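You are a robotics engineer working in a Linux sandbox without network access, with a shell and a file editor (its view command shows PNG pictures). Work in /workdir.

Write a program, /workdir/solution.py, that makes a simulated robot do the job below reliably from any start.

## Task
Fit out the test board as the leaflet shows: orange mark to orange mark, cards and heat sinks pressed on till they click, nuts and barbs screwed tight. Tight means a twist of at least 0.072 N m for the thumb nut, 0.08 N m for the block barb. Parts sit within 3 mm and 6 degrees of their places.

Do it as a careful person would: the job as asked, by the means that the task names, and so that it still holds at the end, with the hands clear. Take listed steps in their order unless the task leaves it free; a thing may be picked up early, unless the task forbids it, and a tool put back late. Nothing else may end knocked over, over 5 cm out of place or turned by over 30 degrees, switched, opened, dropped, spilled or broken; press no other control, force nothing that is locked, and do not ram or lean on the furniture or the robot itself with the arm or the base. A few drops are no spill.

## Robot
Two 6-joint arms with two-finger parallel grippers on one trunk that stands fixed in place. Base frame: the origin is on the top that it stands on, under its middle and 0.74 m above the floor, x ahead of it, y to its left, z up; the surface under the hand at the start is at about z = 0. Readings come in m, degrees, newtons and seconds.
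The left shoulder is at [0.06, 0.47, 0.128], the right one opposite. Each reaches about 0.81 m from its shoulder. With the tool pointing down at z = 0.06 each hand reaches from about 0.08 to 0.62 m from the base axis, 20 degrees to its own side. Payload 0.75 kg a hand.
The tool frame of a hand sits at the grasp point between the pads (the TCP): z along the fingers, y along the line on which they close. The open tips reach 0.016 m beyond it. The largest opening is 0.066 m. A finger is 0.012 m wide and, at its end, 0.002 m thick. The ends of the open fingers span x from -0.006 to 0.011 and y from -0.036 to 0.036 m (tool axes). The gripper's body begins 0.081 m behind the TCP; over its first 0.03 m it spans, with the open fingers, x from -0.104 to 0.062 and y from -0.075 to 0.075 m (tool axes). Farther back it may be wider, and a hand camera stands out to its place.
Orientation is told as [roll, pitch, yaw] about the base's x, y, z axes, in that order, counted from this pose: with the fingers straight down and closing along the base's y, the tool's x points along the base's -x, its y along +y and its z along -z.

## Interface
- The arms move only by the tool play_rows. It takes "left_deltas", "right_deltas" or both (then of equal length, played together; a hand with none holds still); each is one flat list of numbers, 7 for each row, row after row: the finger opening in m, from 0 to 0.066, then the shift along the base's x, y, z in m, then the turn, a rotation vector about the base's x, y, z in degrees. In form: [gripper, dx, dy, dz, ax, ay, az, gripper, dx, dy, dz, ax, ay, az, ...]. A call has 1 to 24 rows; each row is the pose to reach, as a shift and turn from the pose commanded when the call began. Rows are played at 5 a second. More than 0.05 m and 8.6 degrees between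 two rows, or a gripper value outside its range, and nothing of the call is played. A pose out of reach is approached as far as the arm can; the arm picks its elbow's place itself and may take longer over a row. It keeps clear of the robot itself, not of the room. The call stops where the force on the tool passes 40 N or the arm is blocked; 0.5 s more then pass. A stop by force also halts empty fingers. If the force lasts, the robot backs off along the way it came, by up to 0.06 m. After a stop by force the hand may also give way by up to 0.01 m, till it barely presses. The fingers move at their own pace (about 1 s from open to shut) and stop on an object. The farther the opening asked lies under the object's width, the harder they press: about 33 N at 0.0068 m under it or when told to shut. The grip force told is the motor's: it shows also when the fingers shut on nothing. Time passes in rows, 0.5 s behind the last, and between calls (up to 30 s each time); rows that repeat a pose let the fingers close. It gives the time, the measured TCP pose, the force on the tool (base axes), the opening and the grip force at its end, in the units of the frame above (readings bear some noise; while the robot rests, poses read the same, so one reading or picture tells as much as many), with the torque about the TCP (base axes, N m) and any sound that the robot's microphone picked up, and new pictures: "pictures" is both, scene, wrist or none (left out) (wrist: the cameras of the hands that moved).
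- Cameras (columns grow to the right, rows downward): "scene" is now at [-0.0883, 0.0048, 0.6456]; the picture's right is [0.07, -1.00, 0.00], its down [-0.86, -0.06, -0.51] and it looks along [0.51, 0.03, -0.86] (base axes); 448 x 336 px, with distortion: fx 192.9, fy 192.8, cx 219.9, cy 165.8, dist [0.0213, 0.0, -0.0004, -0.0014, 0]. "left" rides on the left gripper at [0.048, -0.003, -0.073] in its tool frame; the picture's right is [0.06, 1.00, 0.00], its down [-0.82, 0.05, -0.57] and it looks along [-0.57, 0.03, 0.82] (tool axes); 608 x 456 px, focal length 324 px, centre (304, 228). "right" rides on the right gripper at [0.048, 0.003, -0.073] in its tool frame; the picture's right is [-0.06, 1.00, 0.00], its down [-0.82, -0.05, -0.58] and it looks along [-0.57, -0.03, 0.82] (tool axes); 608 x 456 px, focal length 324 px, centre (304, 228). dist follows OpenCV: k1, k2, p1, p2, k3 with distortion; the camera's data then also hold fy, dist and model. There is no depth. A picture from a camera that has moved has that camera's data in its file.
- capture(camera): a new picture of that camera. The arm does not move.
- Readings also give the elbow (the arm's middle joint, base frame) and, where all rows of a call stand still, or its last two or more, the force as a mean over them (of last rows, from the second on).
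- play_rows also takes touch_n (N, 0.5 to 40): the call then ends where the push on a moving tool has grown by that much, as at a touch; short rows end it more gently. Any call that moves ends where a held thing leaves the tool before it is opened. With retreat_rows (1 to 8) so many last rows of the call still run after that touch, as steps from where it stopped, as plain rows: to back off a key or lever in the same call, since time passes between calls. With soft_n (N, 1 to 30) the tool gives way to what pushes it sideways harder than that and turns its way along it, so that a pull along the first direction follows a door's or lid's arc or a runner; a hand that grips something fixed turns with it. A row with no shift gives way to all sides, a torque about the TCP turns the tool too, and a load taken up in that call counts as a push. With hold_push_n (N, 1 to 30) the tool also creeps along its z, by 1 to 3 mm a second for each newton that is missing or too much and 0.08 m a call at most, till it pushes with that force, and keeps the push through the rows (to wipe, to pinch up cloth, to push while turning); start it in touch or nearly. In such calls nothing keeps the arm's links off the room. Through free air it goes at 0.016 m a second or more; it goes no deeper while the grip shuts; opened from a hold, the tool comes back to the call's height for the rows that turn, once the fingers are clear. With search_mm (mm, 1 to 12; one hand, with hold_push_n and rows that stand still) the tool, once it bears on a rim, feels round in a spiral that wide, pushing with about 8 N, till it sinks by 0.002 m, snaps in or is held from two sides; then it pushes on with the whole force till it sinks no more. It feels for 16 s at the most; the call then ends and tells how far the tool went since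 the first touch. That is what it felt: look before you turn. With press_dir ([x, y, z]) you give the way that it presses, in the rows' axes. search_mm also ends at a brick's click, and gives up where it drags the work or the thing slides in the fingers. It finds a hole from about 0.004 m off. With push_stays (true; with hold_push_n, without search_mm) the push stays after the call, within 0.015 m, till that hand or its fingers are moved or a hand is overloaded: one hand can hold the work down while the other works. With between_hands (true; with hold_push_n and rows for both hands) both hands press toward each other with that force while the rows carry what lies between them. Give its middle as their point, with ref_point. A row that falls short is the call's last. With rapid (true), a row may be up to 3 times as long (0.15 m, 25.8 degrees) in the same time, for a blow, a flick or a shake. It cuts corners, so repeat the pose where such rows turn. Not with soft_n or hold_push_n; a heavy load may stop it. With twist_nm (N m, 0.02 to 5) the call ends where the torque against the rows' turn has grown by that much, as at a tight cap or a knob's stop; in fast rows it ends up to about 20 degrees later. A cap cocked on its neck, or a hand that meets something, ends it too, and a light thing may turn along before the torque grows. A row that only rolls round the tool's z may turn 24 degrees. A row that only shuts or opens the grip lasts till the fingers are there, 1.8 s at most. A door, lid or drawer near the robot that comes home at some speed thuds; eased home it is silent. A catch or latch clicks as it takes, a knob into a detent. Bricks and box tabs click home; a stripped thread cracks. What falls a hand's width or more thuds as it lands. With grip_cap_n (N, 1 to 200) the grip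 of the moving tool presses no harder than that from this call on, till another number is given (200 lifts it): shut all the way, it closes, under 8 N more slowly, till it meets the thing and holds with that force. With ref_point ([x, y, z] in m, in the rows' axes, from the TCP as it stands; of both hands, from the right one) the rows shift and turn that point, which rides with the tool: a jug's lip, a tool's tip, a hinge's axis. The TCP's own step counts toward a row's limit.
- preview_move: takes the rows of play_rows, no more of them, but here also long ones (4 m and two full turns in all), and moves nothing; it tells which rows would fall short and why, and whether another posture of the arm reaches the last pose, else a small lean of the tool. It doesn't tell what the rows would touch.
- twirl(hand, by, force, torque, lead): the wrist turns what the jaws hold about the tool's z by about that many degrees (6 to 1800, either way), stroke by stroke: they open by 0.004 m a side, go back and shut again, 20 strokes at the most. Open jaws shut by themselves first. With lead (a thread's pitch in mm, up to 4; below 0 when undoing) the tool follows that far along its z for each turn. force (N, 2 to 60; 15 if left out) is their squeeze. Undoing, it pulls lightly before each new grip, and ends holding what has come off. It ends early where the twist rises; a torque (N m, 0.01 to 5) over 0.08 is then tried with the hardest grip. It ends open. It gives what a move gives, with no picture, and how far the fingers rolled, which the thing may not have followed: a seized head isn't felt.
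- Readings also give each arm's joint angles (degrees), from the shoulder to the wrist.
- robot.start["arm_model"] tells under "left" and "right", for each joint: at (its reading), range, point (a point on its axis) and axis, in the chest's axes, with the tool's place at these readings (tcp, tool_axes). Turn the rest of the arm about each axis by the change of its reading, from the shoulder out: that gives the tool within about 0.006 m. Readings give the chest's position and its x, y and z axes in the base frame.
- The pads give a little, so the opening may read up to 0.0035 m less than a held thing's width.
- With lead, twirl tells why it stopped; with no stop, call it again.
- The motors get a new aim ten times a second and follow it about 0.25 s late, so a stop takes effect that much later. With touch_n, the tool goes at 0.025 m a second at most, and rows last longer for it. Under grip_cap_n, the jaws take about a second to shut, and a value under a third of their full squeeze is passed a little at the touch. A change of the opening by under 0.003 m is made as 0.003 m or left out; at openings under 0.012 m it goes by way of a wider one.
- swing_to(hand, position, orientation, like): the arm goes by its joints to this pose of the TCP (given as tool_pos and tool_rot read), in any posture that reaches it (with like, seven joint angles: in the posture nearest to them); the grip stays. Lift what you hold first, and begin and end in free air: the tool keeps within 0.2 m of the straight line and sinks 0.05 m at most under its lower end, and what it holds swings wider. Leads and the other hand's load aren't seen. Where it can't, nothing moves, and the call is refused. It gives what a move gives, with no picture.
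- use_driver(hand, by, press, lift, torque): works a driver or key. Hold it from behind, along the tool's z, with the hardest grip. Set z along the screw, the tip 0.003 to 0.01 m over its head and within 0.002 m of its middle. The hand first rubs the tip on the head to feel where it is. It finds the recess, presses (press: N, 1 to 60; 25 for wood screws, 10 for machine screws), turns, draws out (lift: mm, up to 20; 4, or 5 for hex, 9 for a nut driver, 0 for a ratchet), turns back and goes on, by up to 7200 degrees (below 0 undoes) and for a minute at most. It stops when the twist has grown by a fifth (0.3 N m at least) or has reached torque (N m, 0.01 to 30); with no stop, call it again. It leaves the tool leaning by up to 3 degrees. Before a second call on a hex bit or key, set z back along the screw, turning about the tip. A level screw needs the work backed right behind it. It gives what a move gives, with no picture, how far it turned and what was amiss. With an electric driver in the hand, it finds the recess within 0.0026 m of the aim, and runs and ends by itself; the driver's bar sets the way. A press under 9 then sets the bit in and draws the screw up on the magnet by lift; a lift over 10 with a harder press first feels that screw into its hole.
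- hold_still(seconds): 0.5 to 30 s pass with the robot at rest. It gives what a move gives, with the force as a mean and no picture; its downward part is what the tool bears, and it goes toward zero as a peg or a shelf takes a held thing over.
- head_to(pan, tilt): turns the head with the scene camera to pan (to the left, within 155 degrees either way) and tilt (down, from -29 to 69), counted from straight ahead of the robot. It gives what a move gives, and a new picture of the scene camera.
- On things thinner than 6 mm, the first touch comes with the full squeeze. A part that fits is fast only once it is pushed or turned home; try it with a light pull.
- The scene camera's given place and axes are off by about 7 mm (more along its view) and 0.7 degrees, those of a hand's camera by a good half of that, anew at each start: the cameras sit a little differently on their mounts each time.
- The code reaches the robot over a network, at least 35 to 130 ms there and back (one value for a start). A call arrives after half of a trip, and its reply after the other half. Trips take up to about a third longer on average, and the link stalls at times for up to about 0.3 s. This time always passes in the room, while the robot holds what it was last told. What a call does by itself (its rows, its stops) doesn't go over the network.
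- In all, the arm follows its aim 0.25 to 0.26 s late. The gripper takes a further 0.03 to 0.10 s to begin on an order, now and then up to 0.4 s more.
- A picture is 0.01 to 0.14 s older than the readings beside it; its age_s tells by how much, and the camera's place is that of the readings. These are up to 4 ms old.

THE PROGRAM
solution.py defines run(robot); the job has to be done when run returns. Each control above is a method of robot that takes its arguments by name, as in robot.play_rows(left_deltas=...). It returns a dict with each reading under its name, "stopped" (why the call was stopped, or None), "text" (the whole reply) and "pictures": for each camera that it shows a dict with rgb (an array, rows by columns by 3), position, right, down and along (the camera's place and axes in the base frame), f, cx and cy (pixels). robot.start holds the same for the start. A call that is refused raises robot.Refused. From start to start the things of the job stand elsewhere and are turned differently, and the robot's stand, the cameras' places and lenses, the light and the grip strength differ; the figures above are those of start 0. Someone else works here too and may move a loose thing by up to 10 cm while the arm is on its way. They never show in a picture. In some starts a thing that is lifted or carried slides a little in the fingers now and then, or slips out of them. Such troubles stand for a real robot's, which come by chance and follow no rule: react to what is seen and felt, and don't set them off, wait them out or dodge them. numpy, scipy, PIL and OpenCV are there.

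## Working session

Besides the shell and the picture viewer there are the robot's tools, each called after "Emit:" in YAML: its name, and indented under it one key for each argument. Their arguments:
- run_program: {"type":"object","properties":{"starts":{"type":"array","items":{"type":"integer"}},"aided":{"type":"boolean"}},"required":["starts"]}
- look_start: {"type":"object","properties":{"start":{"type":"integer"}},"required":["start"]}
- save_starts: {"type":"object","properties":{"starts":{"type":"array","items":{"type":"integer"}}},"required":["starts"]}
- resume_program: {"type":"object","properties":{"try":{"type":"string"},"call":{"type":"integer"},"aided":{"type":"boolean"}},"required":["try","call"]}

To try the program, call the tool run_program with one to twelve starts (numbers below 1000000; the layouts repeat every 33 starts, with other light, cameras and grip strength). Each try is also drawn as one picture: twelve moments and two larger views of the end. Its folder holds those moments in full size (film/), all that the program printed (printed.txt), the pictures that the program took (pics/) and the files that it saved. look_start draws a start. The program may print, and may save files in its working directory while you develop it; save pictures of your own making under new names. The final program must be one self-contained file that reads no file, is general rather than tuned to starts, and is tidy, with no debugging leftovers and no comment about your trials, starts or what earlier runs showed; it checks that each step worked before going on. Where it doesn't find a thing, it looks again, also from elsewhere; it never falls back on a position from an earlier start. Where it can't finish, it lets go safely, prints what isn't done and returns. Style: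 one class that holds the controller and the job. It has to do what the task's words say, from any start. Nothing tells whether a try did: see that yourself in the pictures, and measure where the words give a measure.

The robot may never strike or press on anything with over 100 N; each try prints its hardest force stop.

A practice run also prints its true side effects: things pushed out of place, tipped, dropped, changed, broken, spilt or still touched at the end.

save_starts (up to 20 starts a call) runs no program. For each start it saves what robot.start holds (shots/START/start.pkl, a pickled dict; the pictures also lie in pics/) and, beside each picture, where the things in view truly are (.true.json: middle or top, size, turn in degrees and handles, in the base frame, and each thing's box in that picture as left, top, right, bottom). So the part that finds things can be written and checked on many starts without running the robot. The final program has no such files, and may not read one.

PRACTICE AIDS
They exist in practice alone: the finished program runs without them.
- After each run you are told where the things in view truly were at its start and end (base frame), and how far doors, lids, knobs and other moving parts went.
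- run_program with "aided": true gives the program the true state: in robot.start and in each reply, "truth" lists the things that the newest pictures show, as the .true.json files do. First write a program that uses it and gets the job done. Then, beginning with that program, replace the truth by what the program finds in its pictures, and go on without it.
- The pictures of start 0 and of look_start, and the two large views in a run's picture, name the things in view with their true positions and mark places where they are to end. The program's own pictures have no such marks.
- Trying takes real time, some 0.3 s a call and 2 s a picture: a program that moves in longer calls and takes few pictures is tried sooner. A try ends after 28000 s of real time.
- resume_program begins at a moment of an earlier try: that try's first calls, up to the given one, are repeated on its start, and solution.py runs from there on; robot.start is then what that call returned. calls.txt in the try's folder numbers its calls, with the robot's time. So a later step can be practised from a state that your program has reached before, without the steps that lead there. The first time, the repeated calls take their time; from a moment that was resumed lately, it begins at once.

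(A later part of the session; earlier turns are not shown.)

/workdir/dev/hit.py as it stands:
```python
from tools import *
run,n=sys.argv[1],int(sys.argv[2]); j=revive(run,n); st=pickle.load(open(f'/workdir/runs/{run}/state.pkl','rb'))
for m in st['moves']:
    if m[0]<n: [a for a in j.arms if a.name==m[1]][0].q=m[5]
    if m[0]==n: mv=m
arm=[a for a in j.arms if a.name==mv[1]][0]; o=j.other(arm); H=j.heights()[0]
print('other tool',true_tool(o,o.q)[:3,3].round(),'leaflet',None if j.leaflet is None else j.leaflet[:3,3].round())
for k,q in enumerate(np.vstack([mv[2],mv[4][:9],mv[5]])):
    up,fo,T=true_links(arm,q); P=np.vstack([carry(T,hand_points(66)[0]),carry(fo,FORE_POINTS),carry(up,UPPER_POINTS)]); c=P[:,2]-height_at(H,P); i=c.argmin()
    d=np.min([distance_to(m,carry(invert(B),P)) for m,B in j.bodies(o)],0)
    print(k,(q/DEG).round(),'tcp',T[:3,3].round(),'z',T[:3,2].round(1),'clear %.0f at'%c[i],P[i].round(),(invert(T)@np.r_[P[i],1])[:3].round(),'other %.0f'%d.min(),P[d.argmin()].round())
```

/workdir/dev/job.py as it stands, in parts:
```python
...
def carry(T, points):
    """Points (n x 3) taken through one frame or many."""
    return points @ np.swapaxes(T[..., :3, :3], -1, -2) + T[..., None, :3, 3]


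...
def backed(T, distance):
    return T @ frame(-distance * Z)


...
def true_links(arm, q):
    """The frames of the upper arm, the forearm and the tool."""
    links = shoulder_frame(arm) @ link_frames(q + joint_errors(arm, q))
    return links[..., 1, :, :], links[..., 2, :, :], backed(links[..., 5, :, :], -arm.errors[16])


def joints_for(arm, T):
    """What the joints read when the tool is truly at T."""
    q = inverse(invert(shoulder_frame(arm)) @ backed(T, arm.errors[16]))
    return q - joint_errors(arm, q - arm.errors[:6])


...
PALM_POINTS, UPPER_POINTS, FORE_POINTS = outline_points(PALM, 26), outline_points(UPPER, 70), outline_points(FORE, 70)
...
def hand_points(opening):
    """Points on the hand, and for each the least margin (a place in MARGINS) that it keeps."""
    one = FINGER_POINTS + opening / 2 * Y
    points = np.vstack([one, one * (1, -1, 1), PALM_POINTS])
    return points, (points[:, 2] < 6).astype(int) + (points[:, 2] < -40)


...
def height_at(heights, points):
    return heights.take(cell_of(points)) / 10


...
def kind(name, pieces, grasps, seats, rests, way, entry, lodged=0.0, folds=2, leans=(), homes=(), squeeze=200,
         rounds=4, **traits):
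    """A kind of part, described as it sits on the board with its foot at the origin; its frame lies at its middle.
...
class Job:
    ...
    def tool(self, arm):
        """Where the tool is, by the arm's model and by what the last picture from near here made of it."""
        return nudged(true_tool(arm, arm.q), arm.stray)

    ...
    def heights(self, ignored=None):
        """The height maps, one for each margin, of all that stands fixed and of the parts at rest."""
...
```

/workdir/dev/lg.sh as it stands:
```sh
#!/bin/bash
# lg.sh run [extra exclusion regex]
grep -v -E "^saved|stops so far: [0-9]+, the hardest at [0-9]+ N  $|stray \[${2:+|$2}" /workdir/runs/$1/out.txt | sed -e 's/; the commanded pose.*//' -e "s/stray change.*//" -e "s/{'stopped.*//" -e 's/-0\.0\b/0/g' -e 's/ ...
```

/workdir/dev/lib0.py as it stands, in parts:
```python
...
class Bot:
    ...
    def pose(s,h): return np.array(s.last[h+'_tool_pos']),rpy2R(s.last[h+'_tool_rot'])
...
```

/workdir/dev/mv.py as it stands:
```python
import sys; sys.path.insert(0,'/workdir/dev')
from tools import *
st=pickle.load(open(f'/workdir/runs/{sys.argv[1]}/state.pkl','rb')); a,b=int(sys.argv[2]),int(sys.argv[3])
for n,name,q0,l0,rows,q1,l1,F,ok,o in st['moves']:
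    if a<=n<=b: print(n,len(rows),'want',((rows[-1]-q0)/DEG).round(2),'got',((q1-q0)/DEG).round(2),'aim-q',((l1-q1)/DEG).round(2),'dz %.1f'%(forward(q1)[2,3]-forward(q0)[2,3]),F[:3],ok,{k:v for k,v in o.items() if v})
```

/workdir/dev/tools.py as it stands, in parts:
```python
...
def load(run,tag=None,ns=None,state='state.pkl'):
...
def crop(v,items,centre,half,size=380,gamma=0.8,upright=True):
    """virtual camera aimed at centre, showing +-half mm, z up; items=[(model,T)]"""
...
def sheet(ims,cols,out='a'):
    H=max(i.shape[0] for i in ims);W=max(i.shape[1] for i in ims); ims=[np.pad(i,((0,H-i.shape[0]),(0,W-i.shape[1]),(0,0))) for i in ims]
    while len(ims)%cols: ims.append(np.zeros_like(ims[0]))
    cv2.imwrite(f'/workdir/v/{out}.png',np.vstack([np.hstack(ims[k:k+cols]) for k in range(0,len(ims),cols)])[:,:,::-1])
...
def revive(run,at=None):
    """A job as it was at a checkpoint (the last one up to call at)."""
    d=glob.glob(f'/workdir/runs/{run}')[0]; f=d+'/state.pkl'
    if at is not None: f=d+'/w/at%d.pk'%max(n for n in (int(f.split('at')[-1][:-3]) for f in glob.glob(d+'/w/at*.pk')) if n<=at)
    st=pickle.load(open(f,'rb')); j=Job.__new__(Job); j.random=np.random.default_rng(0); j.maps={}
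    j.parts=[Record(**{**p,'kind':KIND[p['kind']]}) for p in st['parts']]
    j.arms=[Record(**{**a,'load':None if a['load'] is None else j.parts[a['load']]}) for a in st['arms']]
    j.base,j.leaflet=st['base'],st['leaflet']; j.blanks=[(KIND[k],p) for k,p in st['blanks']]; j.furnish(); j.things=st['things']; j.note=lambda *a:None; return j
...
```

```bash
cd /workdir/dev; for s in 35 36 38 46 47 53; do echo "== $s"; ./lg.sh 028_start$s 'spiral|stroke|regrip|  other|press [0-9]' | grep -B3 -E "^Setback" | grep -v -E "grip \[|^--" | cut -c1-170 | awk '!/no grasp gets the (thumb|mounting)/' | awk '{k=$0; sub(/^ *[0-9]+ /,"",k)} !(k in s){print; s[k]=1}' | grep -E -B1 "^Setback" | grep -v "^--" | head -14; done
```

```text
== 35
 104 arrived [-1.3 0.4 -5.6 | 0.3 0.3 -0.1] 
Setback: the fingers do not get around the processor.
 125 closed 5.70 17.60 
Setback: the fingers missed the processor.
 231 not found square heat sink at [-243. 207.8 8.4] up [-0.07 -0.04 1. ] true [-322. 155. 8.] yaw -53.0 tilt 0 0.08
Setback: the square heat sink is not where it was.
 246 examined 0.77 [0 0 0.3 | 0 0 0] inf left square heat sink at [-322.5 155. 7.6] up [-0.01 0. 1. ] true [-322. 155. 8.] yaw -53.0 tilt 0 1.24
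Setback: no grasp gets the square heat sink fitted.
 334 arrived [-3.8 5.4 -4.8 | 1.3 1.2 -0.4] 
Setback: the fingers do not get around the narrow heat sink.
 take thumb nut right 404 lean 38 w 17.6 fits False
Setback: no clear way for the right arm.
== 36
 397 arrived [-5.1 3.1 -1.7 | 1.0 0.3 -0.3] 
Setback: the fingers do not get around the narrow heat sink.
 522 closed -1.20 33.10 
Setback: no clear way for the left arm.
== 38
 take narrow heat sink left IMPROVISED skew 0 span 50 lean 26 w 48 fits False
Setback: no clear way for the left arm.
 197 lodged 21.58 
Setback: the long heat sink has shifted in the fingers.
== 46
 287 arrived [-6.4 0 -7.1 | 0.6 1.1 -0.3] 
Setback: the fingers do not get around the narrow heat sink.
== 47
== 53
 123 play_rows stopped in row 8 (left hand): the held thing left the tool
Setback: stopped in row 8 (left hand): the held thing left the tool
 567 play_rows stopped in row 4 (right hand): the force on the tool passed its limit at 40 N (the readings are from after the stop)
Setback: stopped in row 4 (right hand): the force on the tool passed its limit at 40 N (the readings are from after the stop)
 825 verified [1.4 0.6 -0.4 | 0.7 -0.4 0] 0.17 proud -0.39 thumb nut at [-44. 40. 58.8] up [0. 0. 1.] true [-44. -17. 23.] yaw 91.0 tilt 90 
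Setback: the thumb nut is not home.
 833 not found thumb nut at [-44. 40. 58.8] up [0. 0. 1.] true [-44. -17. 23.] yaw 91.0 tilt 90 0.47 0.45 0.24
Setback: the thumb nut is not where it was.
```

```bash
cd /workdir; cat src/40_search.py; cat src/35_fit.py
```

```text
# ------------------------------------------------------------------------------------ searching pictures for models

EXPLAINED, COVERED = 254, 255
CELL, LEVELS = 3, np.arange(3, 70, 8)


def colour_names(rgb):
    """Each pixel's place in COLOURS, with the light's cast taken out."""
    logs = np.log(cv2.GaussianBlur(rgb, (0, 0), 0.8) + np.float32(6))
    red, blue, bright = logs[..., 0] - logs[..., 1], logs[..., 2] - logs[..., 1], logs.max(-1)
    pale = (np.abs(red) < 0.12) & (np.abs(blue + 0.03) < 0.18) & (bright > 4.4)
    if pale.mean() > 0.05:
        red, blue = red - np.median(red[pale]), blue - np.median(blue[pale])
    glints = cv2.GaussianBlur(np.abs(bright - cv2.GaussianBlur(bright, (0, 0), 2)), (0, 0), 2) > 0.018
    rules = {'blue': (blue > 0.13) & (red < -0.18), 'green': (red < -0.14) & (blue < 0.08),
             'red': (red > 0.4) & (blue > -0.25), 'orange': (red > 0.34) & (blue < -0.25),
             'gold': (blue < -0.26) & (glints | (blue + red < -0.62)), 'dark': bright < 4.3,
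             'grey': (np.abs(red) < 0.14) & (np.abs(blue + 0.04) < 0.24)}
    return np.select(list(rules.values()), [COLOURS.index(name) for name in rules]).astype(np.uint8)


def outline_mask(view, bodies, rim=3):
    """The pixels that the bodies cover, and a rim around them."""
    mask = np.zeros(view.rgb.shape[:2], np.uint8)
    for model, T in bodies:
        for piece in model.pieces:
            corners = carry(T, piece.corners)
            depth = project(view, corners)[1]
            front = depth > 12
            share = ((depth[front, None] - 12) / (depth[front, None] - depth[~front]))[..., None]
            cut = (1 - share) * corners[front, None] + share * corners[~front]
            if front.any():
                pixels = project(view, np.vstack([corners[front], cut.reshape(-1, 3)]))[0]
                cv2.fillConvexPoly(mask, cv2.convexHull(pixels.round().astype(np.int32)), 1)
    return cv2.dilate(mask, np.ones((2 * rim + 1, 2 * rim + 1), np.uint8)) > 0


def prepare(view):
    """Adds the maps that a search reads: the edges' doubled directions at two scales, and the colours."""
    if hasattr(view, 'fields'):
        return
    tone = tone_of(view).astype(np.float32)
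    across, down = cv2.Sobel(tone, -1, 1, 0, scale=1 / 8), cv2.Sobel(tone, -1, 0, 1, scale=1 / 8)
    add = lambda image: cv2.transform(image, np.ones((1, 3)))
    doubled = np.dstack([add(across * across - down * down), add(2 * across * down)])
    size = cv2.magnitude(doubled[..., 0], doubled[..., 1]) + 1e-6
    covered = outline_mask(view, view.blockers)
    covered[[0, -1]] = covered[:, [0, -1]] = True
    strength = edge_strength(view, np.sqrt(size), tone[..., 1]) ** 2 * ~covered
    edges = np.dstack([doubled * (strength / size)[..., None], strength])
    view.fields = []
    for blur in (float(np.clip(550 / view.pose[2, 3], 2, 4)), 1.0):
        spread = cv2.GaussianBlur(edges, (0, 0), blur)
        view.fields.append((127 * spread[..., :2] / (spread[..., 2:] + 0.16 / blur)).astype(np.int8).reshape(-1, 2))
    edgy = np.uint8(length(spread[..., :2]) > 0.15)
    edges = view.fields[1].reshape(*edgy.shape, 2) * edgy[..., None] / np.float32(127)
    spread = cv2.GaussianBlur(np.dstack([edges, length(edges)]), (0, 0), 5)
    view.edgy = cv2.dilate(255 * edgy, np.ones((7, 7), np.uint8))
    view.knotty = np.uint8(np.clip(850 * (spread[..., 2] - length(spread[..., :2])), 0, 255))
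    view.colours = np.where(covered, COVERED, colour_names(view.rgb)).astype(np.uint8)


def strokes_in(view):
    """For each pixel and for eight directions: the strongest edge close by, from 0 to 255."""
    if not hasattr(view, 'strokes'):
        tone = tone_of(view).astype(np.float32)
        across, down = cv2.Sobel(tone, -1, 1, 0, scale=1 / 8), cv2.Sobel(tone, -1, 0, 1, scale=1 / 8)
        slopes = [length(across * float(np.cos(k * np.pi / 8)) + down * float(np.sin(k * np.pi / 8))) for k in range(8)]
        view.strokes = np.dstack([cv2.dilate(np.uint8(255 * edge_strength(view, slopes[k] - 2 * slopes[k - 4], tone[..., 1]) ** 2),
                                             np.ones((3, 3), np.uint8)) for k in range(8)]).reshape(-1, 8)
    return view.strokes


def masked(view, bodies, lined=(), rim=3):
    """A copy of the view in which a search passes over the bodies, and over the edges of the lined ones."""
    prepare(view)
    lines = np.zeros(view.rgb.shape[:2], np.uint8)
    for model, T in lined:
        columns, rows = edges_in_view(model, T, view)[1].round().astype(int).T
        lines[rows, columns] = 1
    covered = outline_mask(view, bodies, rim) | (cv2.dilate(lines, np.ones((7, 7), np.uint8)) > 0)
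    return Record(**{**vars(view), 'colours': np.maximum(view.colours, covered * np.uint8(EXPLAINED))})


def pixel_index(view, flat):
    """Where the rays (x / z and y / z in the camera's frame) fall in the flattened picture."""
    rows, columns = view.rgb.shape[:2]
    u, v = flat[0] * view.f + np.float32(view.centre[0] + 0.5), flat[1] * view.f + np.float32(view.centre[1] + 0.5)
    return np.clip(v, 0, rows - 1).astype(np.int32) * columns + np.clip(u, 0, columns - 1).astype(np.int32)


def aspect_of(sight):
    polar, azimuth = np.arccos(0.9999 * sight[..., 2]), np.arctan2(sight[..., 1], sight[..., 0])
    return (polar * 8 / np.pi).astype(int) * 16 + (azimuth * 7.999 / np.pi + 8).astype(int)


def aspects_of(model):
    """For 8 x 16 directions of sight: some of the model's visible edge points and of its coloured spots."""
    if not hasattr(model, 'aspects'):
        random, edges, skin = np.random.default_rng(0), model.edges, model.skin[model.skin[:, 6] > 0]
        edges, skin, lines, spots = random.permutation(edges)[:1200], random.permutation(skin)[:300], [], []
        for polar, azimuth in (grid(range(8), range(-8, 8)) + 0.5) * np.pi / 8:
            sight = np.array([np.sin(polar) * np.cos(azimuth), np.sin(polar) * np.sin(azimuth), np.cos(polar)])
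            left, right = edges[:, 6:9] @ sight, edges[:, 9:12] @ sight
            seen = edges[np.where(edges[:, 12] > 0, left * right < 0, np.maximum(left, right) > 0.12)][:300]
            seen = seen[~hidden_by(model, 2000 * sight, seen[:, :3])] if len(seen) else edges
            share = np.cumsum(seen[:, 13] * length(np.cross(seen[:, 3:6], sight)))
            lines.append(seen[np.searchsorted(share, (np.arange(56) + 0.5) / 56 * share[-1]), :6])
            seen = skin[skin[:, 3:6] @ sight > 0.25]
            seen = seen[~hidden_by(model, 2000 * sight, seen[:, :3])] if len(seen) else skin
            spots.append(np.resize(seen[:, [0, 1, 2, 6]], (24, 4)))
        model.aspects = np.float32(lines).transpose(0, 2, 1).copy(), np.float32(spots).transpose(0, 2, 1).copy()
    return model.aspects


def likeness(model, poses, views, fine):
    """How well the pictures bear out the model at each pose, by its edges and by its colours (each up to 1).

    fine: 0 goes by the edges' main direction around each point, 1 by that right at it, 2 by any edge close to it."""
    lines, spots = aspects_of(model)
    sums, poses, size = np.zeros((4, len(poses))), np.float32(poses), length(model.corners).max()
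    for view in views:
        back = np.float32(invert(view.pose))
        place = carry(back, poses[:, :3, 3])
        ahead = np.flatnonzero((np.abs(place[:, :2]) < place[:, 2:] * (0.94, 0.7) + size).all(1)
                               & (length(place) < 480 + size))
        if not len(ahead):
            continue
        prepare(view)
        axes, place = back[:3, :3] @ poses[ahead, :3, :3], place[ahead, :, None]
        aspect = aspect_of(unit(-(place * axes).sum(1)))
        weight = np.minimum(200 / length(place[..., 0]), 1.3) ** 2
        x, y, z = (axes @ lines[aspect, :3] + place).transpose(1, 0, 2)
        dx, dy, dz = (axes @ lines[aspect, 3:]).transpose(1, 0, 2)
        x, y = x / np.maximum(z, 1), y / np.maximum(z, 1)
        dx, dy, index = dx - x * dz, dy - y * dz, pixel_index(view, (x, y))
        behind = view.colours.take(index)
        shown = behind < EXPLAINED
        doubled = np.array([dy * dy - dx * dx, -2 * dx * dy]) * (shown / (dx * dx + dy * dy + np.float32(1e-6)))
        if fine < 2:
            match = (np.moveaxis(view.fields[fine].take(index, 0), -1, 0) * doubled).sum(0) / 127
        else:
            match = strokes_in(view)[index, np.rint(np.arctan2(*doubled[::-1]) * 4 / np.pi).astype(int)] * shown / 255
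        one_sided = ((match - (match.sum(1) / (shown.sum(1) + 1e-6))[:, None]) * doubled).mean(2)
        x, y, z = (axes @ spots[aspect, :3] + place).transpose(1, 0, 2)
        names = view.colours.take(pixel_index(view, (x / np.maximum(z, 1), y / np.maximum(z, 1))))
        sums[:, ahead] += weight * [match.mean(1) - 0.7 * np.hypot(*one_sided),
                                    shown.mean(1) + 0.15 * (behind == EXPLAINED).mean(1),
                                    (names == spots[aspect, 3]).mean(1), (names < EXPLAINED).mean(1)]
    return sums[0] / (sums[1] + 0.3), sums[2] / (sums[3] + 0.3)


def distinct(kind, poses, values, count, crowd=3):
    """The best of the poses that differ from each other, no more than a crowd in one place."""
    chosen = []
    while len(chosen) < count and len(values) and values.max() > 0:
        best = poses[np.argmax(values)]
        chosen.append(best)
        away, axes = length(poses[:, :3, 3] - best[:3, 3]), np.einsum('nij,ij->nj', poses[:, :3, :3], best[:3, :3])
        heading = (1, axes[:, 0], np.abs(axes[:, 0]))[kind.folds]
        crowded = sum(length(pose[:3, 3] - best[:3, 3]) < 14 for pose in chosen) >= crowd
        alike = (away < (7 if crowd < count else 3)) & (axes[:, 2] > 0.85) & (heading > 0.85)
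        values = np.where(alike | (away < 14) & crowded, 0, values)
    return np.reshape(chosen, (-1, 4, 4))


def climb(score, poses, spread, random, rounds=6):
    """Improves each of the poses by random steps of falling size. Gives the poses and their scores, best first."""
    for k in range(rounds):
        steps = random.normal(size=(len(poses), 60, 6)) * spread * 0.72 ** k * random.uniform(0.2, 1, (len(poses), 60, 1))
        steps[:, 0] = 0
        trials = nudged(poses[:, None], steps)
        values = score(trials.reshape(-1, 4, 4), int(k >= rounds // 2)).reshape(len(poses), -1)
        poses = trials[np.arange(len(poses)), values.argmax(1)]
    order = np.argsort(-values.max(1))
    return poses[order], values.max(1)[order]


def volume_of(views, name, region, levels):
    """The mean of one of the pictures' maps, from 0 to 1, in the cells of the region at each of the levels."""
    shape = tuple((np.ptp(region, axis=0) // CELL).astype(int))
    cells, sums = region[0] + CELL * grid(*map(range, shape)), np.zeros((len(levels), *shape, 2), np.float32)
    for view in views:
        rays = np.c_[cells, np.zeros(len(cells))] - view.pose[:3, 3]
        near = ((length(rays) < 480) & (rays @ view.pose[:3, 2] > 60)).reshape(*shape, 1)
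        image = np.dstack([getattr(view, name), np.full_like(view.colours, 255)]) * (view.colours < EXPLAINED)[..., None]
        for level, height in zip(sums, levels[levels < view.pose[2, 3] - 20]):
            level += near * from_above(view, image, region[0], shape, CELL, height)
    return sums[..., 0] / (sums[..., 1] + 100)


def knots_in(views, region):
    """The places where edges of all directions meet, as on a small part, and how strongly; strongest first."""
    knots = cv2.GaussianBlur(volume_of(views, 'knotty', region, np.array([10, 16, 26])).max(0), (0, 0), 1.3)
    cells = np.argwhere((knots == cv2.dilate(knots, np.ones((7, 7)))) & (knots > 0.25))
    order = np.argsort(-knots[tuple(cells.T)])
    return region[0] + CELL * cells[order], knots[tuple(cells[order].T)]


def orientations(kind):
    """The ways in which a part may lie, each as a list of its turns about the vertical."""
    for rest in [*kind.rests, *kind.leans]:
        folds = kind.folds if abs(rest[2, 2]) > 0.9 else 1
        turns = (round(2 * np.pi * kind.radius / 6) + 8) // folds if folds else 1
        yield about(Z, np.arange(turns) * 2 * np.pi / turns / max(folds, 1)) @ rest


def dropped(kind, poses, ground, tips=False):
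    """The poses, raised or lowered till the part rests on the ground. tips: it also tips over till it lies lowest."""
    poses, points = poses.copy(), np.float32(kind.outline[::len(kind.outline) // 100 + 1])
    ground = cv2.erode(ground, np.ones((5, 5), np.uint8))
    for part in np.array_split(poses, len(poses) // 2000 + 1):
        places = carry(np.float32(part), points)
        under = height_at(ground, places)
        lifts, rows = np.float32(under - places[..., 2]), np.flatnonzero(tips & (np.ptp(under, axis=1) > 2))
        levers = np.float32(places[rows, :, :2] - part[rows, None, :2, 3]).transpose(0, 2, 1)
        for size in (0.16, 0.08, 0.08, 0.04, 0.02) * bool(len(rows)):
            slopes = np.float32(size * grid((0, -1, 1), (0, -1, 1)))
            trials = lifts[rows, None] - slopes @ levers
            best = trials.max(2).argmin(1)
            lifts[rows] = trials[np.arange(len(rows)), best]
            part[rows] = nudged(part[rows], slopes[best] @ [(0, 0, 0, 0, -1, 0), (0, 0, 0, 1, 0, 0)])
        part[:, 2, 3] += lifts.max(1)
    return poses


def poses_around(kind, place, reach):
    steps = grid(*[np.arange(-20, 21, 2)] * 2, [0])
    spots = frame(np.r_[place, 0] + steps[length(steps) < reach])
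    return (spots[:, None] @ np.vstack(list(orientations(kind)))).reshape(-1, 4, 4)


def poses_on_edges(kind, views, region, most=20000):
    """The poses in the region at which the part's upper edges lie best on edges in the pictures."""
    reach, found = int(kind.radius / CELL) + 2, []
    volume = volume_of(views, 'edgy', region + CELL * reach * np.array([[-1], [1]]), LEVELS)
    rows, columns = np.array(volume.shape[1:]) - 2 * reach
    cells = np.c_[region[0] + CELL * grid(range(rows), range(columns)), np.zeros(rows * columns)]
    for turns in orientations(kind):
        points = aspects_of(kind.model)[0][aspect_of(turns[0, 2, :3]), :3, ::2].T
        for T in turns:
            places = carry(T, points) - carry(T, kind.model.corners)[:, 2].min() * Z
            steps = np.c_[np.clip(places[:, 2] // 8, 0, len(LEVELS) - 1), places[:, :2] / CELL + reach + 0.5]
            share = sum(volume[k, i:i + rows, j:j + columns] for k, i, j in steps.astype(int)).ravel() / len(steps)
            best = np.flatnonzero(share > 0.45)
            best = best[np.argsort(-share[best])[:4 * most // len(turns)]]
            found.append((frame(cells[best]) @ T, share[best]))
    poses, shares = (np.concatenate(column) for column in zip(*found))
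    return poses[np.argsort(-shares)[:most]]


# ------------------------------------------------------------------------------------ fitting models to pictures

def tone_of(view):
    """The picture, slightly smoothed. Also notes its grain."""
    if not hasattr(view, 'tone'):
        view.tone = cv2.GaussianBlur(view.rgb, (0, 0), 0.7)
        steps = np.diff(view.tone[:160:2, ::4].astype(float), axis=0)
        view.grain = float(np.mean(np.sort(length(steps), None)[:steps.size // 5])) / 2 + 0.1
    return view.tone


def edge_strength(view, slope, brightness):
    """From 0 to 1: how sure a slope of the tone is an edge, in shade as in light."""
    slope = np.maximum(slope - 0.7 * view.grain, 0)
    return slope / (slope + 1.5 * view.grain + 0.015 * (brightness + 25))


def unhidden(view, points, blockers):
    pixels, depth = project(view, points)
    clear = (depth > 20) & ((pixels > 3) & (pixels < np.array(view.rgb.shape[1::-1]) - 4)).all(1)
    for model, T in blockers:
        back = invert(T)
        clear[clear] = ~hidden_by(model, (back @ view.pose)[:3, 3], carry(back, points[clear]))
    return clear


def edges_in_view(model, T, view, blockers=()):
    """The model's visible edge points: places, pixels, normals in the picture, and lengths in pixels."""
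    edges = model.edges
    sight = unit((invert(T) @ view.pose)[:3, 3] - edges[:, :3])
    left, right = (sight * edges[:, 6:9]).sum(1), (sight * edges[:, 9:12]).sum(1)
    edges = edges[np.where(edges[:, 12] > 0, left * right < 0, np.maximum(left, right) > 0.12)]
    edges = edges[unhidden(view, carry(T, edges[:, :3]), [(model, T), *blockers])]
    points = carry(T, edges[:, :3])
    pixels = project(view, points)[0]
    along = project(view, points + (edges[:, 3:6] * edges[:, 13:]) @ T[:3, :3].T)[0] - pixels
    return points, pixels, unit(along)[:, ::-1] * (1, -1), length(along)


def edge_profiles(view, pixels, normals, reach):
    """The edges that cross each point's normal within reach: offsets and strengths from 0 to 1."""
    offsets = np.arange(-reach - 2, reach + 3, dtype=float)
    spots = (pixels[:, None, None] + offsets[:, None, None] * normals[:, None, None]
             + np.array([-1.0, 0, 1])[:, None] * (normals[:, ::-1] * (1, -1))[:, None, None]).astype(np.float32)
    tone = cv2.remap(tone_of(view), spots.reshape(len(pixels), -1, 2), None, cv2.INTER_LINEAR,
                     borderMode=cv2.BORDER_REPLICATE).reshape(len(pixels), -1, 3, 3).astype(np.float32)
    across = length((tone[:, 2:] - tone[:, :-2]).mean(2)) / 2
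    sideways = length(tone[:, 1:-1, 2] - tone[:, 1:-1, 0])[:, 1:-1] / 2
    before, here, after = across[:, :-2], across[:, 1:-1], across[:, 2:]
    peak = (here > before) & (here >= after)
    fine = np.where(peak, (after - before) / np.maximum(4 * here - 2 * before - 2 * after, 1e-9), 0)
    return offsets[2:-2] + fine, peak * edge_strength(view, here - 0.8 * sideways, tone[:, 2:-2, 1, 1])


def fit_edges(sights, T, doubt, prior=None, reaches=(6, 3, 2, 2)):
    """Lays a model's edges on those in the pictures.

    sights: (model, view, blockers) for each picture; doubt: the covariance of the prior frame.
    Gives the frame, its covariance and the share of the edges that the pictures bear out."""
    prior, stiffness = T if prior is None else prior, np.linalg.inv(doubt)
    normal, share = stiffness, 0.0
    for reach in reaches:
        rows = []
        for model, view, blockers in sights:
            points, pixels, normals, sizes = edges_in_view(model, T, view, blockers)
            if len(points):
                slopes = np.einsum('na,nai->ni', normals, pixel_slopes(view, points, T[:3, 3]))
                rows.append((slopes, sizes, *edge_profiles(view, pixels, normals, reach)))
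        if not rows:
            return T, doubt, 0.0
        slopes, sizes, offsets, strengths = (np.concatenate(column) for column in zip(*rows))
        step, pull, each = np.zeros(6), gap(prior, T), np.arange(len(slopes))
        for width in np.geomspace(0.55 * reach, 0.6, 5):
            misses = offsets - (slopes @ step)[:, None]
            votes = strengths * np.exp(-0.5 * (misses / width) ** 2)
            best = votes.argmax(1)
            weight = votes[each, best] * strengths[each, best] * sizes / 8 / 0.4 ** 2
            normal = stiffness + slopes.T @ (weight[:, None] * slopes)
            step = np.linalg.solve(normal, stiffness @ pull + slopes.T @ (weight * offsets[each, best]))
        T, share = nudged(T, step), sizes @ votes[each, best] / sizes.sum()
    return T, np.linalg.inv(normal), share


def doubt_of(shift, degrees):
    """A covariance from the spreads along and about the three axes."""
    return np.diag(np.r_[np.broadcast_to(shift, 3), np.broadcast_to(degrees, 3) * DEG] ** 2)


def doubt_along(ray, depth, sideways, degrees):
    """A covariance with one spread along a ray and another across it."""
    doubt = doubt_of(sideways, degrees)
    doubt[:3, :3] += (depth ** 2 - sideways ** 2) * np.outer(unit(ray), unit(ray))
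    return doubt
```

```bash
cd /workdir/dev; ./lg.sh 028_start38 'spiral|stroke|regrip|press [0-9]' | awk '/===== long/,/===== square/' | cut -c1-180 | tail -32; ./lg.sh 028_start53 'spiral|stroke|regrip|press [0-9]' | grep -B6 -A8 "567 play" | cut -c1-180; ./py hit.py 028_start53 567 | cut -c1-170
```

```text
 186 grip [-4.4 -0.4 -5.9 | 1.4 -6.5 2.7] 0.21 [-5.2 -0.6 -6.0 | 2.1 -6.2 2.3] True 
 190 aimed [-6.8 3.8 9.3 | 0.6 1.1 -1.7] 
 191 dipped [-6.8 4.2 8.8 | 1.0 1.2 -1.4] [-4.3 -3.7 9.7] 
 197 other [-8.7 -1.6 -7.9 | 7.0 -5.3 0.2] 0.62 0.41 0.16 0.25 
 197 grip [-8.6 -1.1 -6.9 | 3.4 -6.4 1.5] 0.16 [-13.8 -1.8 -12.9 | 5.5 -12.7 3.8] True 
 197 lodged 21.58 
 200 other [1.6 -1.4 -4.1 | -2.5 1.2 2.6] 0.66 0.55 0.16 0.15 
 200 grip [1.2 -1.3 -3.7 | -2.9 0 2.6] 0.16 [-12.6 -3.1 -16.6 | 2.9 -12.5 6.7] True 
Setback: the long heat sink has shifted in the fingers.
 205 other [2.4 -0.5 2.1 | 1.7 -16.7 -0.2] 0.84 0.62 0.17 0.17 
 205 grip [0.1 0.1 0.1 | -1.0 0.3 0.1] 0.17 [-12.5 -2.9 -16.5 | 1.9 -12.1 6.9] False 
 207 put [0.1 1.1 -1.6 | 0.1 -0.2 0.5] 
 217 examined 0.75 [0 0 0.9 | 0 0 0] 0.51 right long heat sink at [ 114.5 -283.9 6.6] up [-0. -0. 1.] true [ 115. -284. 7.] yaw 154.0 tilt 0 1.28
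 take long heat sink right 7 lean 15 w 22 fits True
 220 stand-off [0.2 0 -0.5 | 0.4 -0.4 0] 0.65 
 222 arrived [-0.4 0.4 0.2 | 0.2 -0.4 -0.3] 
 222 settled [-0.4 0.4 0.2 | 0.2 -0.4 -0.3] 
 224 closed -1.30 32.70 
 226 other [0.1 0 0.1 | 0 -0.4 0] 1.30 1.31 0.53 0.54 
 226 grip [-0.7 -0.1 -0.2 | -0.8 -1.3 -0.6] 0.54 [-1.1 -0.1 -0.5 | -0.8 -1.1 -0.6] False 
 231 other [0.6 0.5 -2.1 | -3.4 -3.3 -1.3] 0.71 0.76 0.44 0.51 
 231 grip [-0.2 0.1 -0.4 | -1.1 1.1 -0.4] 0.51 [-1.3 0 -0.9 | -2.0 0.1 -0.9] True 
 234 other [-0.5 -0.6 -5.9 | 5.3 17.7 -0.1] 0.37 0.54 0.29 0.54 
 234 grip [0 0 0.3 | 0.1 -0.8 0] 0.54 [-1.2 0 -0.6 | -1.8 -0.7 -0.9] True 
 238 aimed [0.8 0.9 9.8 | -1.1 -0.2 0] 
 239 dipped [0.9 1.0 5.5 | -1.2 0 0.4] [-0.8 -1.2 8.4] 
 243 other [0 0.1 -1.3 | 0.3 2.5 0.4] 0.47 0.55 0.47 0.55 
 243 grip [0 0 -0.3 | -0.3 0.7 0] 0.55 [-1.3 0 -0.9 | -2.1 0 -0.9] True 
 243 lodged 1.96 
 249 play_rows heard: snap 
 260 verified [0.1 0 0.8 | 0.2 1.1 0.3] 0.74 proud 1.16 long heat sink at [92.1 45. 23.8] up [ 0.02 -0. 1. ] true [92. 45. 23.] yaw -90.0 tilt 0 
===== square heat sink t 438.1
 557 grip [-1.4 -0.1 -0.5 | 0 2.1 -0.1] 0.49 [-2.0 -0.1 0.2 | 0 2.0 -0.1] False 
 560 other [-1.2 -0.3 1.9 | -1.5 -0.6 0.6] 0.50 0.43 0.50 0.43 
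 560 grip [-0.2 0 -0.1 | 0.5 0 -0.1] 0.43 [-2.2 0 0.2 | 0.6 2.0 -0.2] False 
 562 other [-0.4 -0.2 0.7 | -1.2 0.5 0.4] 0.53 0.45 0.53 0.45 
 562 grip [-0.1 -0.1 0 | -0.1 -0.4 0] 0.45 [-2.2 -0.1 0.2 | 0.5 1.6 -0.2] False 
 566 aimed [0.2 0.8 9.7 | -0.1 0.8 1.5] 
 567 play_rows stopped in row 4 (right hand): the force on the tool passed its limit at 40 N (the readings are from after the stop)
Setback: stopped in row 4 (right hand): the force on the tool passed its limit at 40 N (the readings are from after the stop)
 574 other [-0.6 -0.3 0.6 | -0.1 -13.0 -0.7] 0.41 0.43 0.41 0.43 
 574 grip [-0.5 0.4 -0.2 | 0.4 2.5 0] 0.43 [-2.7 0.3 0 | 1.0 4.1 -0.2] False 
 576 other [-0.7 -0.1 0.9 | 1.4 -5.7 -0.1] 0.51 0.44 0.51 0.44 
 576 grip [-0.1 -0.2 0 | -0.5 0.1 0] 0.44 [-2.8 0.1 0 | 0.5 4.1 -0.2] False 
 580 aimed [0 -0.3 6.9 | 0.2 -0.6 1.0] 
 581 dipped [0 -0.6 6.2 | 0.1 -0.4 1.0] [-3. -6.4 1.4] 
 585 lodged 6.05 
other tool [-20. 504. 228.] leaflet [319.  28.   0.]
0 [  58.   44.   51.   -1.   88. -140.] tcp [ 47. -39.  75.] z [-0. -0. -1.] clear 37 at [28. -1. 80.] [ -7. -41.  -4.] other 389 [ 49.  42. 147.]
1 [  58.   45.   51.   -1.   88. -140.] tcp [ 47. -39.  73.] z [-0. -0. -1.] clear 34 at [28. -1. 77.] [ -7. -41.  -4.] other 389 [ 49.  42. 144.]
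2 [  58.   45.   51.   -1.   88. -140.] tcp [ 46. -39.  71.] z [-0. -0. -1.] clear 32 at [28. -1. 75.] [ -7. -41.  -4.] other 389 [ 51.  43. 168.]
3 [  58.   45.   51.   -1.   88. -140.] tcp [ 46. -39.  69.] z [-0. -0. -1.] clear 30 at [28. -1. 73.] [ -7. -41.  -4.] other 389 [ 51.  43. 165.]
4 [  58.   45.   51.   -1.   88. -140.] tcp [ 46. -39.  68.] z [-0. -0. -1.] clear 29 at [28. -1. 71.] [ -7. -41.  -4.] other 389 [ 51.  43. 164.]
5 [  58.   45.   51.   -1.   88. -140.] tcp [ 46. -39.  68.] z [-0. -0. -1.] clear 29 at [28. -1. 71.] [ -7. -41.  -4.] other 389 [ 51.  43. 164.]
6 [  58.   45.   51.   -1.   87. -140.] tcp [ 47. -39.  71.] z [-0. -0. -1.] clear 32 at [ 63. -73.  62.] [ 5. 37.  9.] other 390 [ 50.  42. 143.]
```

```bash
cd /workdir/dev; ./lg.sh 028_start38 'spiral|stroke|regrip|press [0-9]' | awk '/===== long/,/===== square/' | cut -c1-180 | head -16; cat > /tmp/a.py <<'E'
from tools import *
V,st=load('028_start38',ns=range(172,198)); print([(v.n,v.arm.name) for v in V])
ims=[]
for v in V:
    if v.load: T=v.tool@v.load[2]; last=T
    if 'last' in dir(): ims.append(crop(v,[(KIND['long heat sink'].model,last)],last[:3,3],60,285,0.8))
sheet(ims[:12],4)
E
./py /tmp/a.py; ./py mv.py 028_start53 563 567
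```

```text
===== long heat sink t 225.6
 134 examined 0.80 [0 0 -0.1 | 0 0 0] inf left long heat sink at [-228.2 150.7 6.7] up [ 0. -0. 1.] true [-228. 151. 7.] yaw -60.0 tilt 0 1.36
 139 examined 0.66 [0 0 0.2 | 0 0 0] 14.16 left narrow heat sink at [-218.5 272.7 7. ] up [ 1. -0. -0.] true [-219. 273. 7.] yaw -48.0 tilt 90 1.16
 take narrow heat sink left IMPROVISED skew 0 span 50 lean 26 w 48 fits False
Setback: no clear way for the left arm.
 147 examined 0.82 [0 0 -0.1 | 0 0 0] 10.70 right long heat sink at [-228.2 150.8 6.7] up [ 0.01 -0. 1. ] true [-228. 151. 7.] yaw -60.0 tilt 0 1.33
 take long heat sink right IMPROVISED skew 17 span 28 lean 51 w 22 fits False
 150 stand-off [0.3 0.2 0.1 | -0.3 -0.1 0.2] 0.67 
 152 arrived [0.1 -0.2 -0.6 | 0 0.1 0.1] 
 152 settled [0.1 -0.2 -0.6 | 0 0.1 0.1] 
 154 closed -0.90 33.10 
 156 other [1.3 -1.7 1.1 | 6.8 2.4 0.2] 1.59 0.71 0.67 0.25 
 156 grip [0.8 -2.2 0.9 | 11.0 1.9 -3.1] 0.67 [1.4 -2.2 1.1 | 11.0 1.8 -3.1] False 
 158 other [0 0 0.1 | -0.1 0.1 0.1] 1.55 1.55 0.66 0.65 
 158 grip [-0.3 -0.2 -0.2 | 0.6 -0.7 -0.3] 0.65 [1.1 -2.4 0.9 | 11.7 1.2 -3.4] False 
 160 put [0.1 0 -0.1 | 0.1 0.2 0] 
[(172, 'right'), (178, 'right'), (182, 'right'), (183, 'left'), (185, 'right'), (186, 'left'), (196, 'right'), (197, 'left')]
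563 3 want [ 0.    0.41  0.    0.3  -0.21 -0.3 ] got [ 0.03  0.61 -0.17  0.25 -0.3  -0.48] aim-q [ 0.03 -1.68  0.07  0.03 -0.13  0.15] dz -5.0 [ 3.9  5.4 -0.2] True {}
564 3 want [ 0.   -0.11  0.    0.    0.24 -0.62] got [-0.01 -0.02 -0.02  0.11  0.18 -0.53] aim-q [ 0.08 -1.61 -0.08 -0.12 -0.14 -0.09] dz 0.3 [ 1.2  0.8 -0.3] True {}
565 3 want [ 0.    0.    0.   -0.11  0.   -0.71] got [-0.01 -0.09  0.15  0.03 -0.15 -1.01] aim-q [ 0.08 -1.45 -0.25 -0.14 -0.05  0.29] dz 0.1 [1.1 2.8 0.2] True {}
566 3 want [ 0.    0.    0.   -0.11  0.    0.25] got [-0.01  0.   -0.04  0.01  0.05  0.29] aim-q [ 0.07 -1.54 -0.06 -0.16 -0.24  0.01] dz 0.2 [-2.5 -3.8 -2.5] True {}
567 5 want [0.   0.82 0.   0.   0.   0.  ] got [-0.08  0.27  0.3  -0.01 -0.44  0.03] aim-q [0. 0. 0. 0. 0. 0.] dz -4.2 [-2.5 -4.1 -3.2] False {'touches': True}
```

View /workdir/v/a.png

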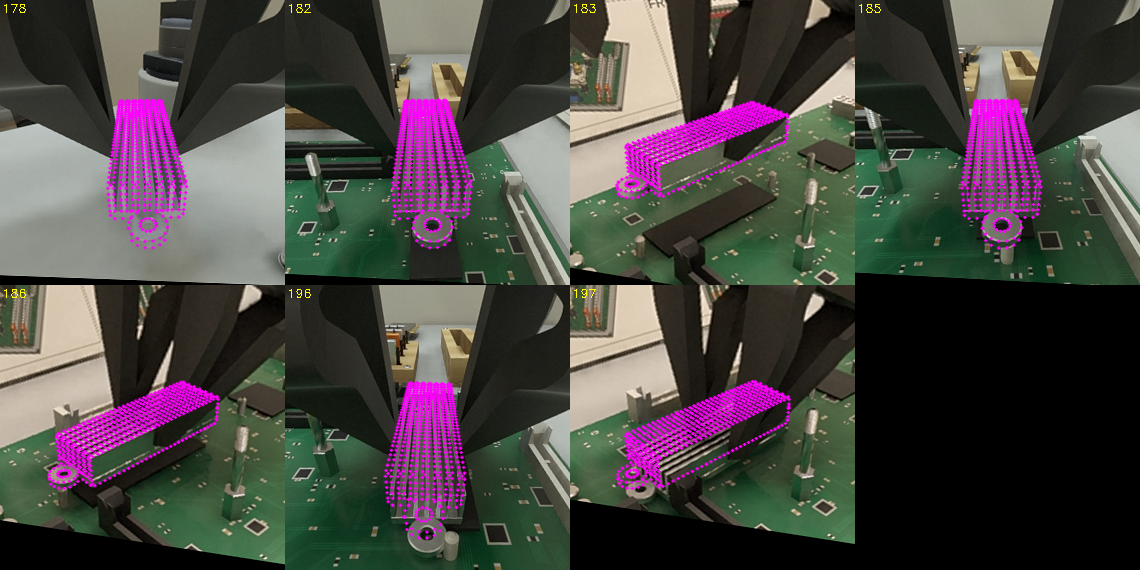

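```bash
cd /workdir/dev; ./lg.sh 028_start38 | grep -E "^ (183|186) " | cut -c1-150; cat > /tmp/a.py <<'E'
from tools import *
def state(run,n):
    j=revive(run,n); st=pickle.load(open(f'/workdir/runs/{run}/state.pkl','rb'))
    for m in st['moves']:
        if m[0]<=n: [a for a in j.arms if a.name==m[1]][0].q=m[5]
    V,_=load(run,ns=range(n-8,n+9)); return j,V
def hits(j,arm,q,level,opening):
    up,fo,T=true_links(arm,q); hp,least=hand_points(opening); P=np.vstack([carry(T,hp),carry(fo,FORE_POINTS),carry(up,UPPER_POINTS)])
    L=np.r_[np.maximum(least,level),[max(2,level)]*(len(P)-len(hp))]; H=j.heights(); c=P[:,2]-np.array([height_at(H[l],p) for l,p in zip(L,P)]); i=c.argmin()
    return 'level %d clear %.1f at %s own %s'%(level,c[i],P[i].round(),hp[i].round() if i<len(hp) else 'arm')
j,V=state('028_start56',288)
v=[v for v in V if v.n==293][0]
for p,(n,T,s) in zip(j.parts,v.parts): p.pose=T
arm=j.arms[0]; part=[p for p in j.parts if p.kind.name.startswith('narrow')][0]
tool=part.pose@part.kind.grasps[36].start
for d in (0,15,35,60): print(d,[hits(j,arm,joints_for(arm,backed(tool,d)),l,59) for l in (0,)])
for run,ns in (('028_start36',522),('028_start35',None)):
    os.system(f"./lg.sh {run} | grep -B7 -A5 'no clear way' | cut -c1-170")
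E
./py /tmp/a.py
```

```text
 183 other [-1.3 0.1 -0.1 | -0.3 1.8 -0.2] 1.17 1.33 0.39 0.55 
 183 grip [0.2 0 -0.2 | 0.1 0.1 0.2] 0.55 [-0.8 -0.2 -0.1 | 0.7 0.2 -0.4] True 
 186 other [-4.3 -0.4 -6.2 | 1.2 -6.4 2.8] 0.74 0.67 0.21 0.58 
 186 grip [-4.4 -0.4 -5.9 | 1.4 -6.5 2.7] 0.21 [-5.2 -0.6 -6.0 | 2.1 -6.2 2.3] True 
 take narrow heat sink left IMPROVISED skew 0 span 50 lean 36 w 48 fits False
 512 stand-off [0 0.1 0 | -0.1 -0.5 0] 0.48 
 514 arrived [-3.7 2.6 -2.2 | 0.6 0.2 -0.2] 
 520 settled [-4.7 1.0 -1.7 | -0.6 0.7 0] 
 522 closed -1.20 33.10 
 524 other [1.2 0.6 -2.2 | -5.4 0.1 -3.0] 1.42 1.45 0.50 0.50 
 524 grip [0.5 -0.1 0.7 | 0.6 7.1 0] 0.50 [3.5 -0.1 4.8 | 0.6 7.5 0] False 
Setback: no clear way for the left arm.
 528 other [0.3 0.1 -0.6 | -7.7 0.2 -4.4] 1.52 1.43 0.52 0.51 
 528 grip [-0.5 0.2 -0.2 | 0 -0.3 0.1] 0.51 [2.9 0.1 4.6 | 0.5 7.2 0] False 
 530 put [-3.0 -1.8 0.8 | -0.6 1.0 -0.6] 
 539 examined 0.65 [0 0 1.5 | 0 0 0] 1.15 left narrow heat sink at [-11.2 362.4 10.1] up [0. 0. 1.] true [-11. 362. 10.] yaw -57.0 tilt 0 1.20
 take narrow heat sink left 1 lean 0 w 14 fits True
 915 regrip [-1.6 0.6 0.2 | -0.5 0 0] 
 919 play_rows stopped in row 9 (left hand): the torque grew by the amount asked
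 919 tighten False 22.79 [ 0.1 0. -0.1] [ 1.8 -0.3 -0.7] 16.70 
 929 verified [0 -0.2 0.6 | 0.2 2.6 0.1] 0.54 proud 0.64 thumb nut at [44. 39.8 55.3] up [ 0.05 -0. 1. ] true [44. 40. 55.] yaw 22.0 tilt 0 
===== thumb nut t 1481.6
 935 examined 0.60 [0 0 -0.5 | 0 0 0] 5.89 right thumb nut at [ -37.1 -324.5 11.9] up [ 0. -0. 1.] true [ -37. -324. 12.] yaw -7.0 tilt 0 0.52 1.02 0.51
 take thumb nut right 404 lean 38 w 17.6 fits False
Setback: no clear way for the right arm.
 944 examined 0.56 [0 0 0 | 0 0 0] 7.54 right thumb nut at [ -37.3 -324.6 11.6] up [-0.01 -0.04 1. ] true [ -37. -324. 12.] yaw -7.0 tilt 0 0.51 0.85 0.48
 take thumb nut right 25 lean 3 w 17.6 fits True
 947 stand-off [-0.1 0.4 -0.2 | 0.3 -2.2 0.5] 0.64 
 949 arrived [0.3 0.5 0.5 | -0.1 0 -0.2] 
 949 settled [0.3 0.5 0.5 | -0.1 0 -0.2] 
0 ['level 0 clear 0.2 at [ 34. 393.   1.] own [  8. -31.  16.]']
15 ['level 0 clear 3.6 at [-30. 304.  29.] own [ 66. -22. -66.]']
35 ['level 0 clear -5.6 at [-38. 292.  43.] own [ 66. -22. -66.]']
60 ['level 0 clear 11.7 at [-47. 277.  60.] own [ 66. -22. -66.]']
```

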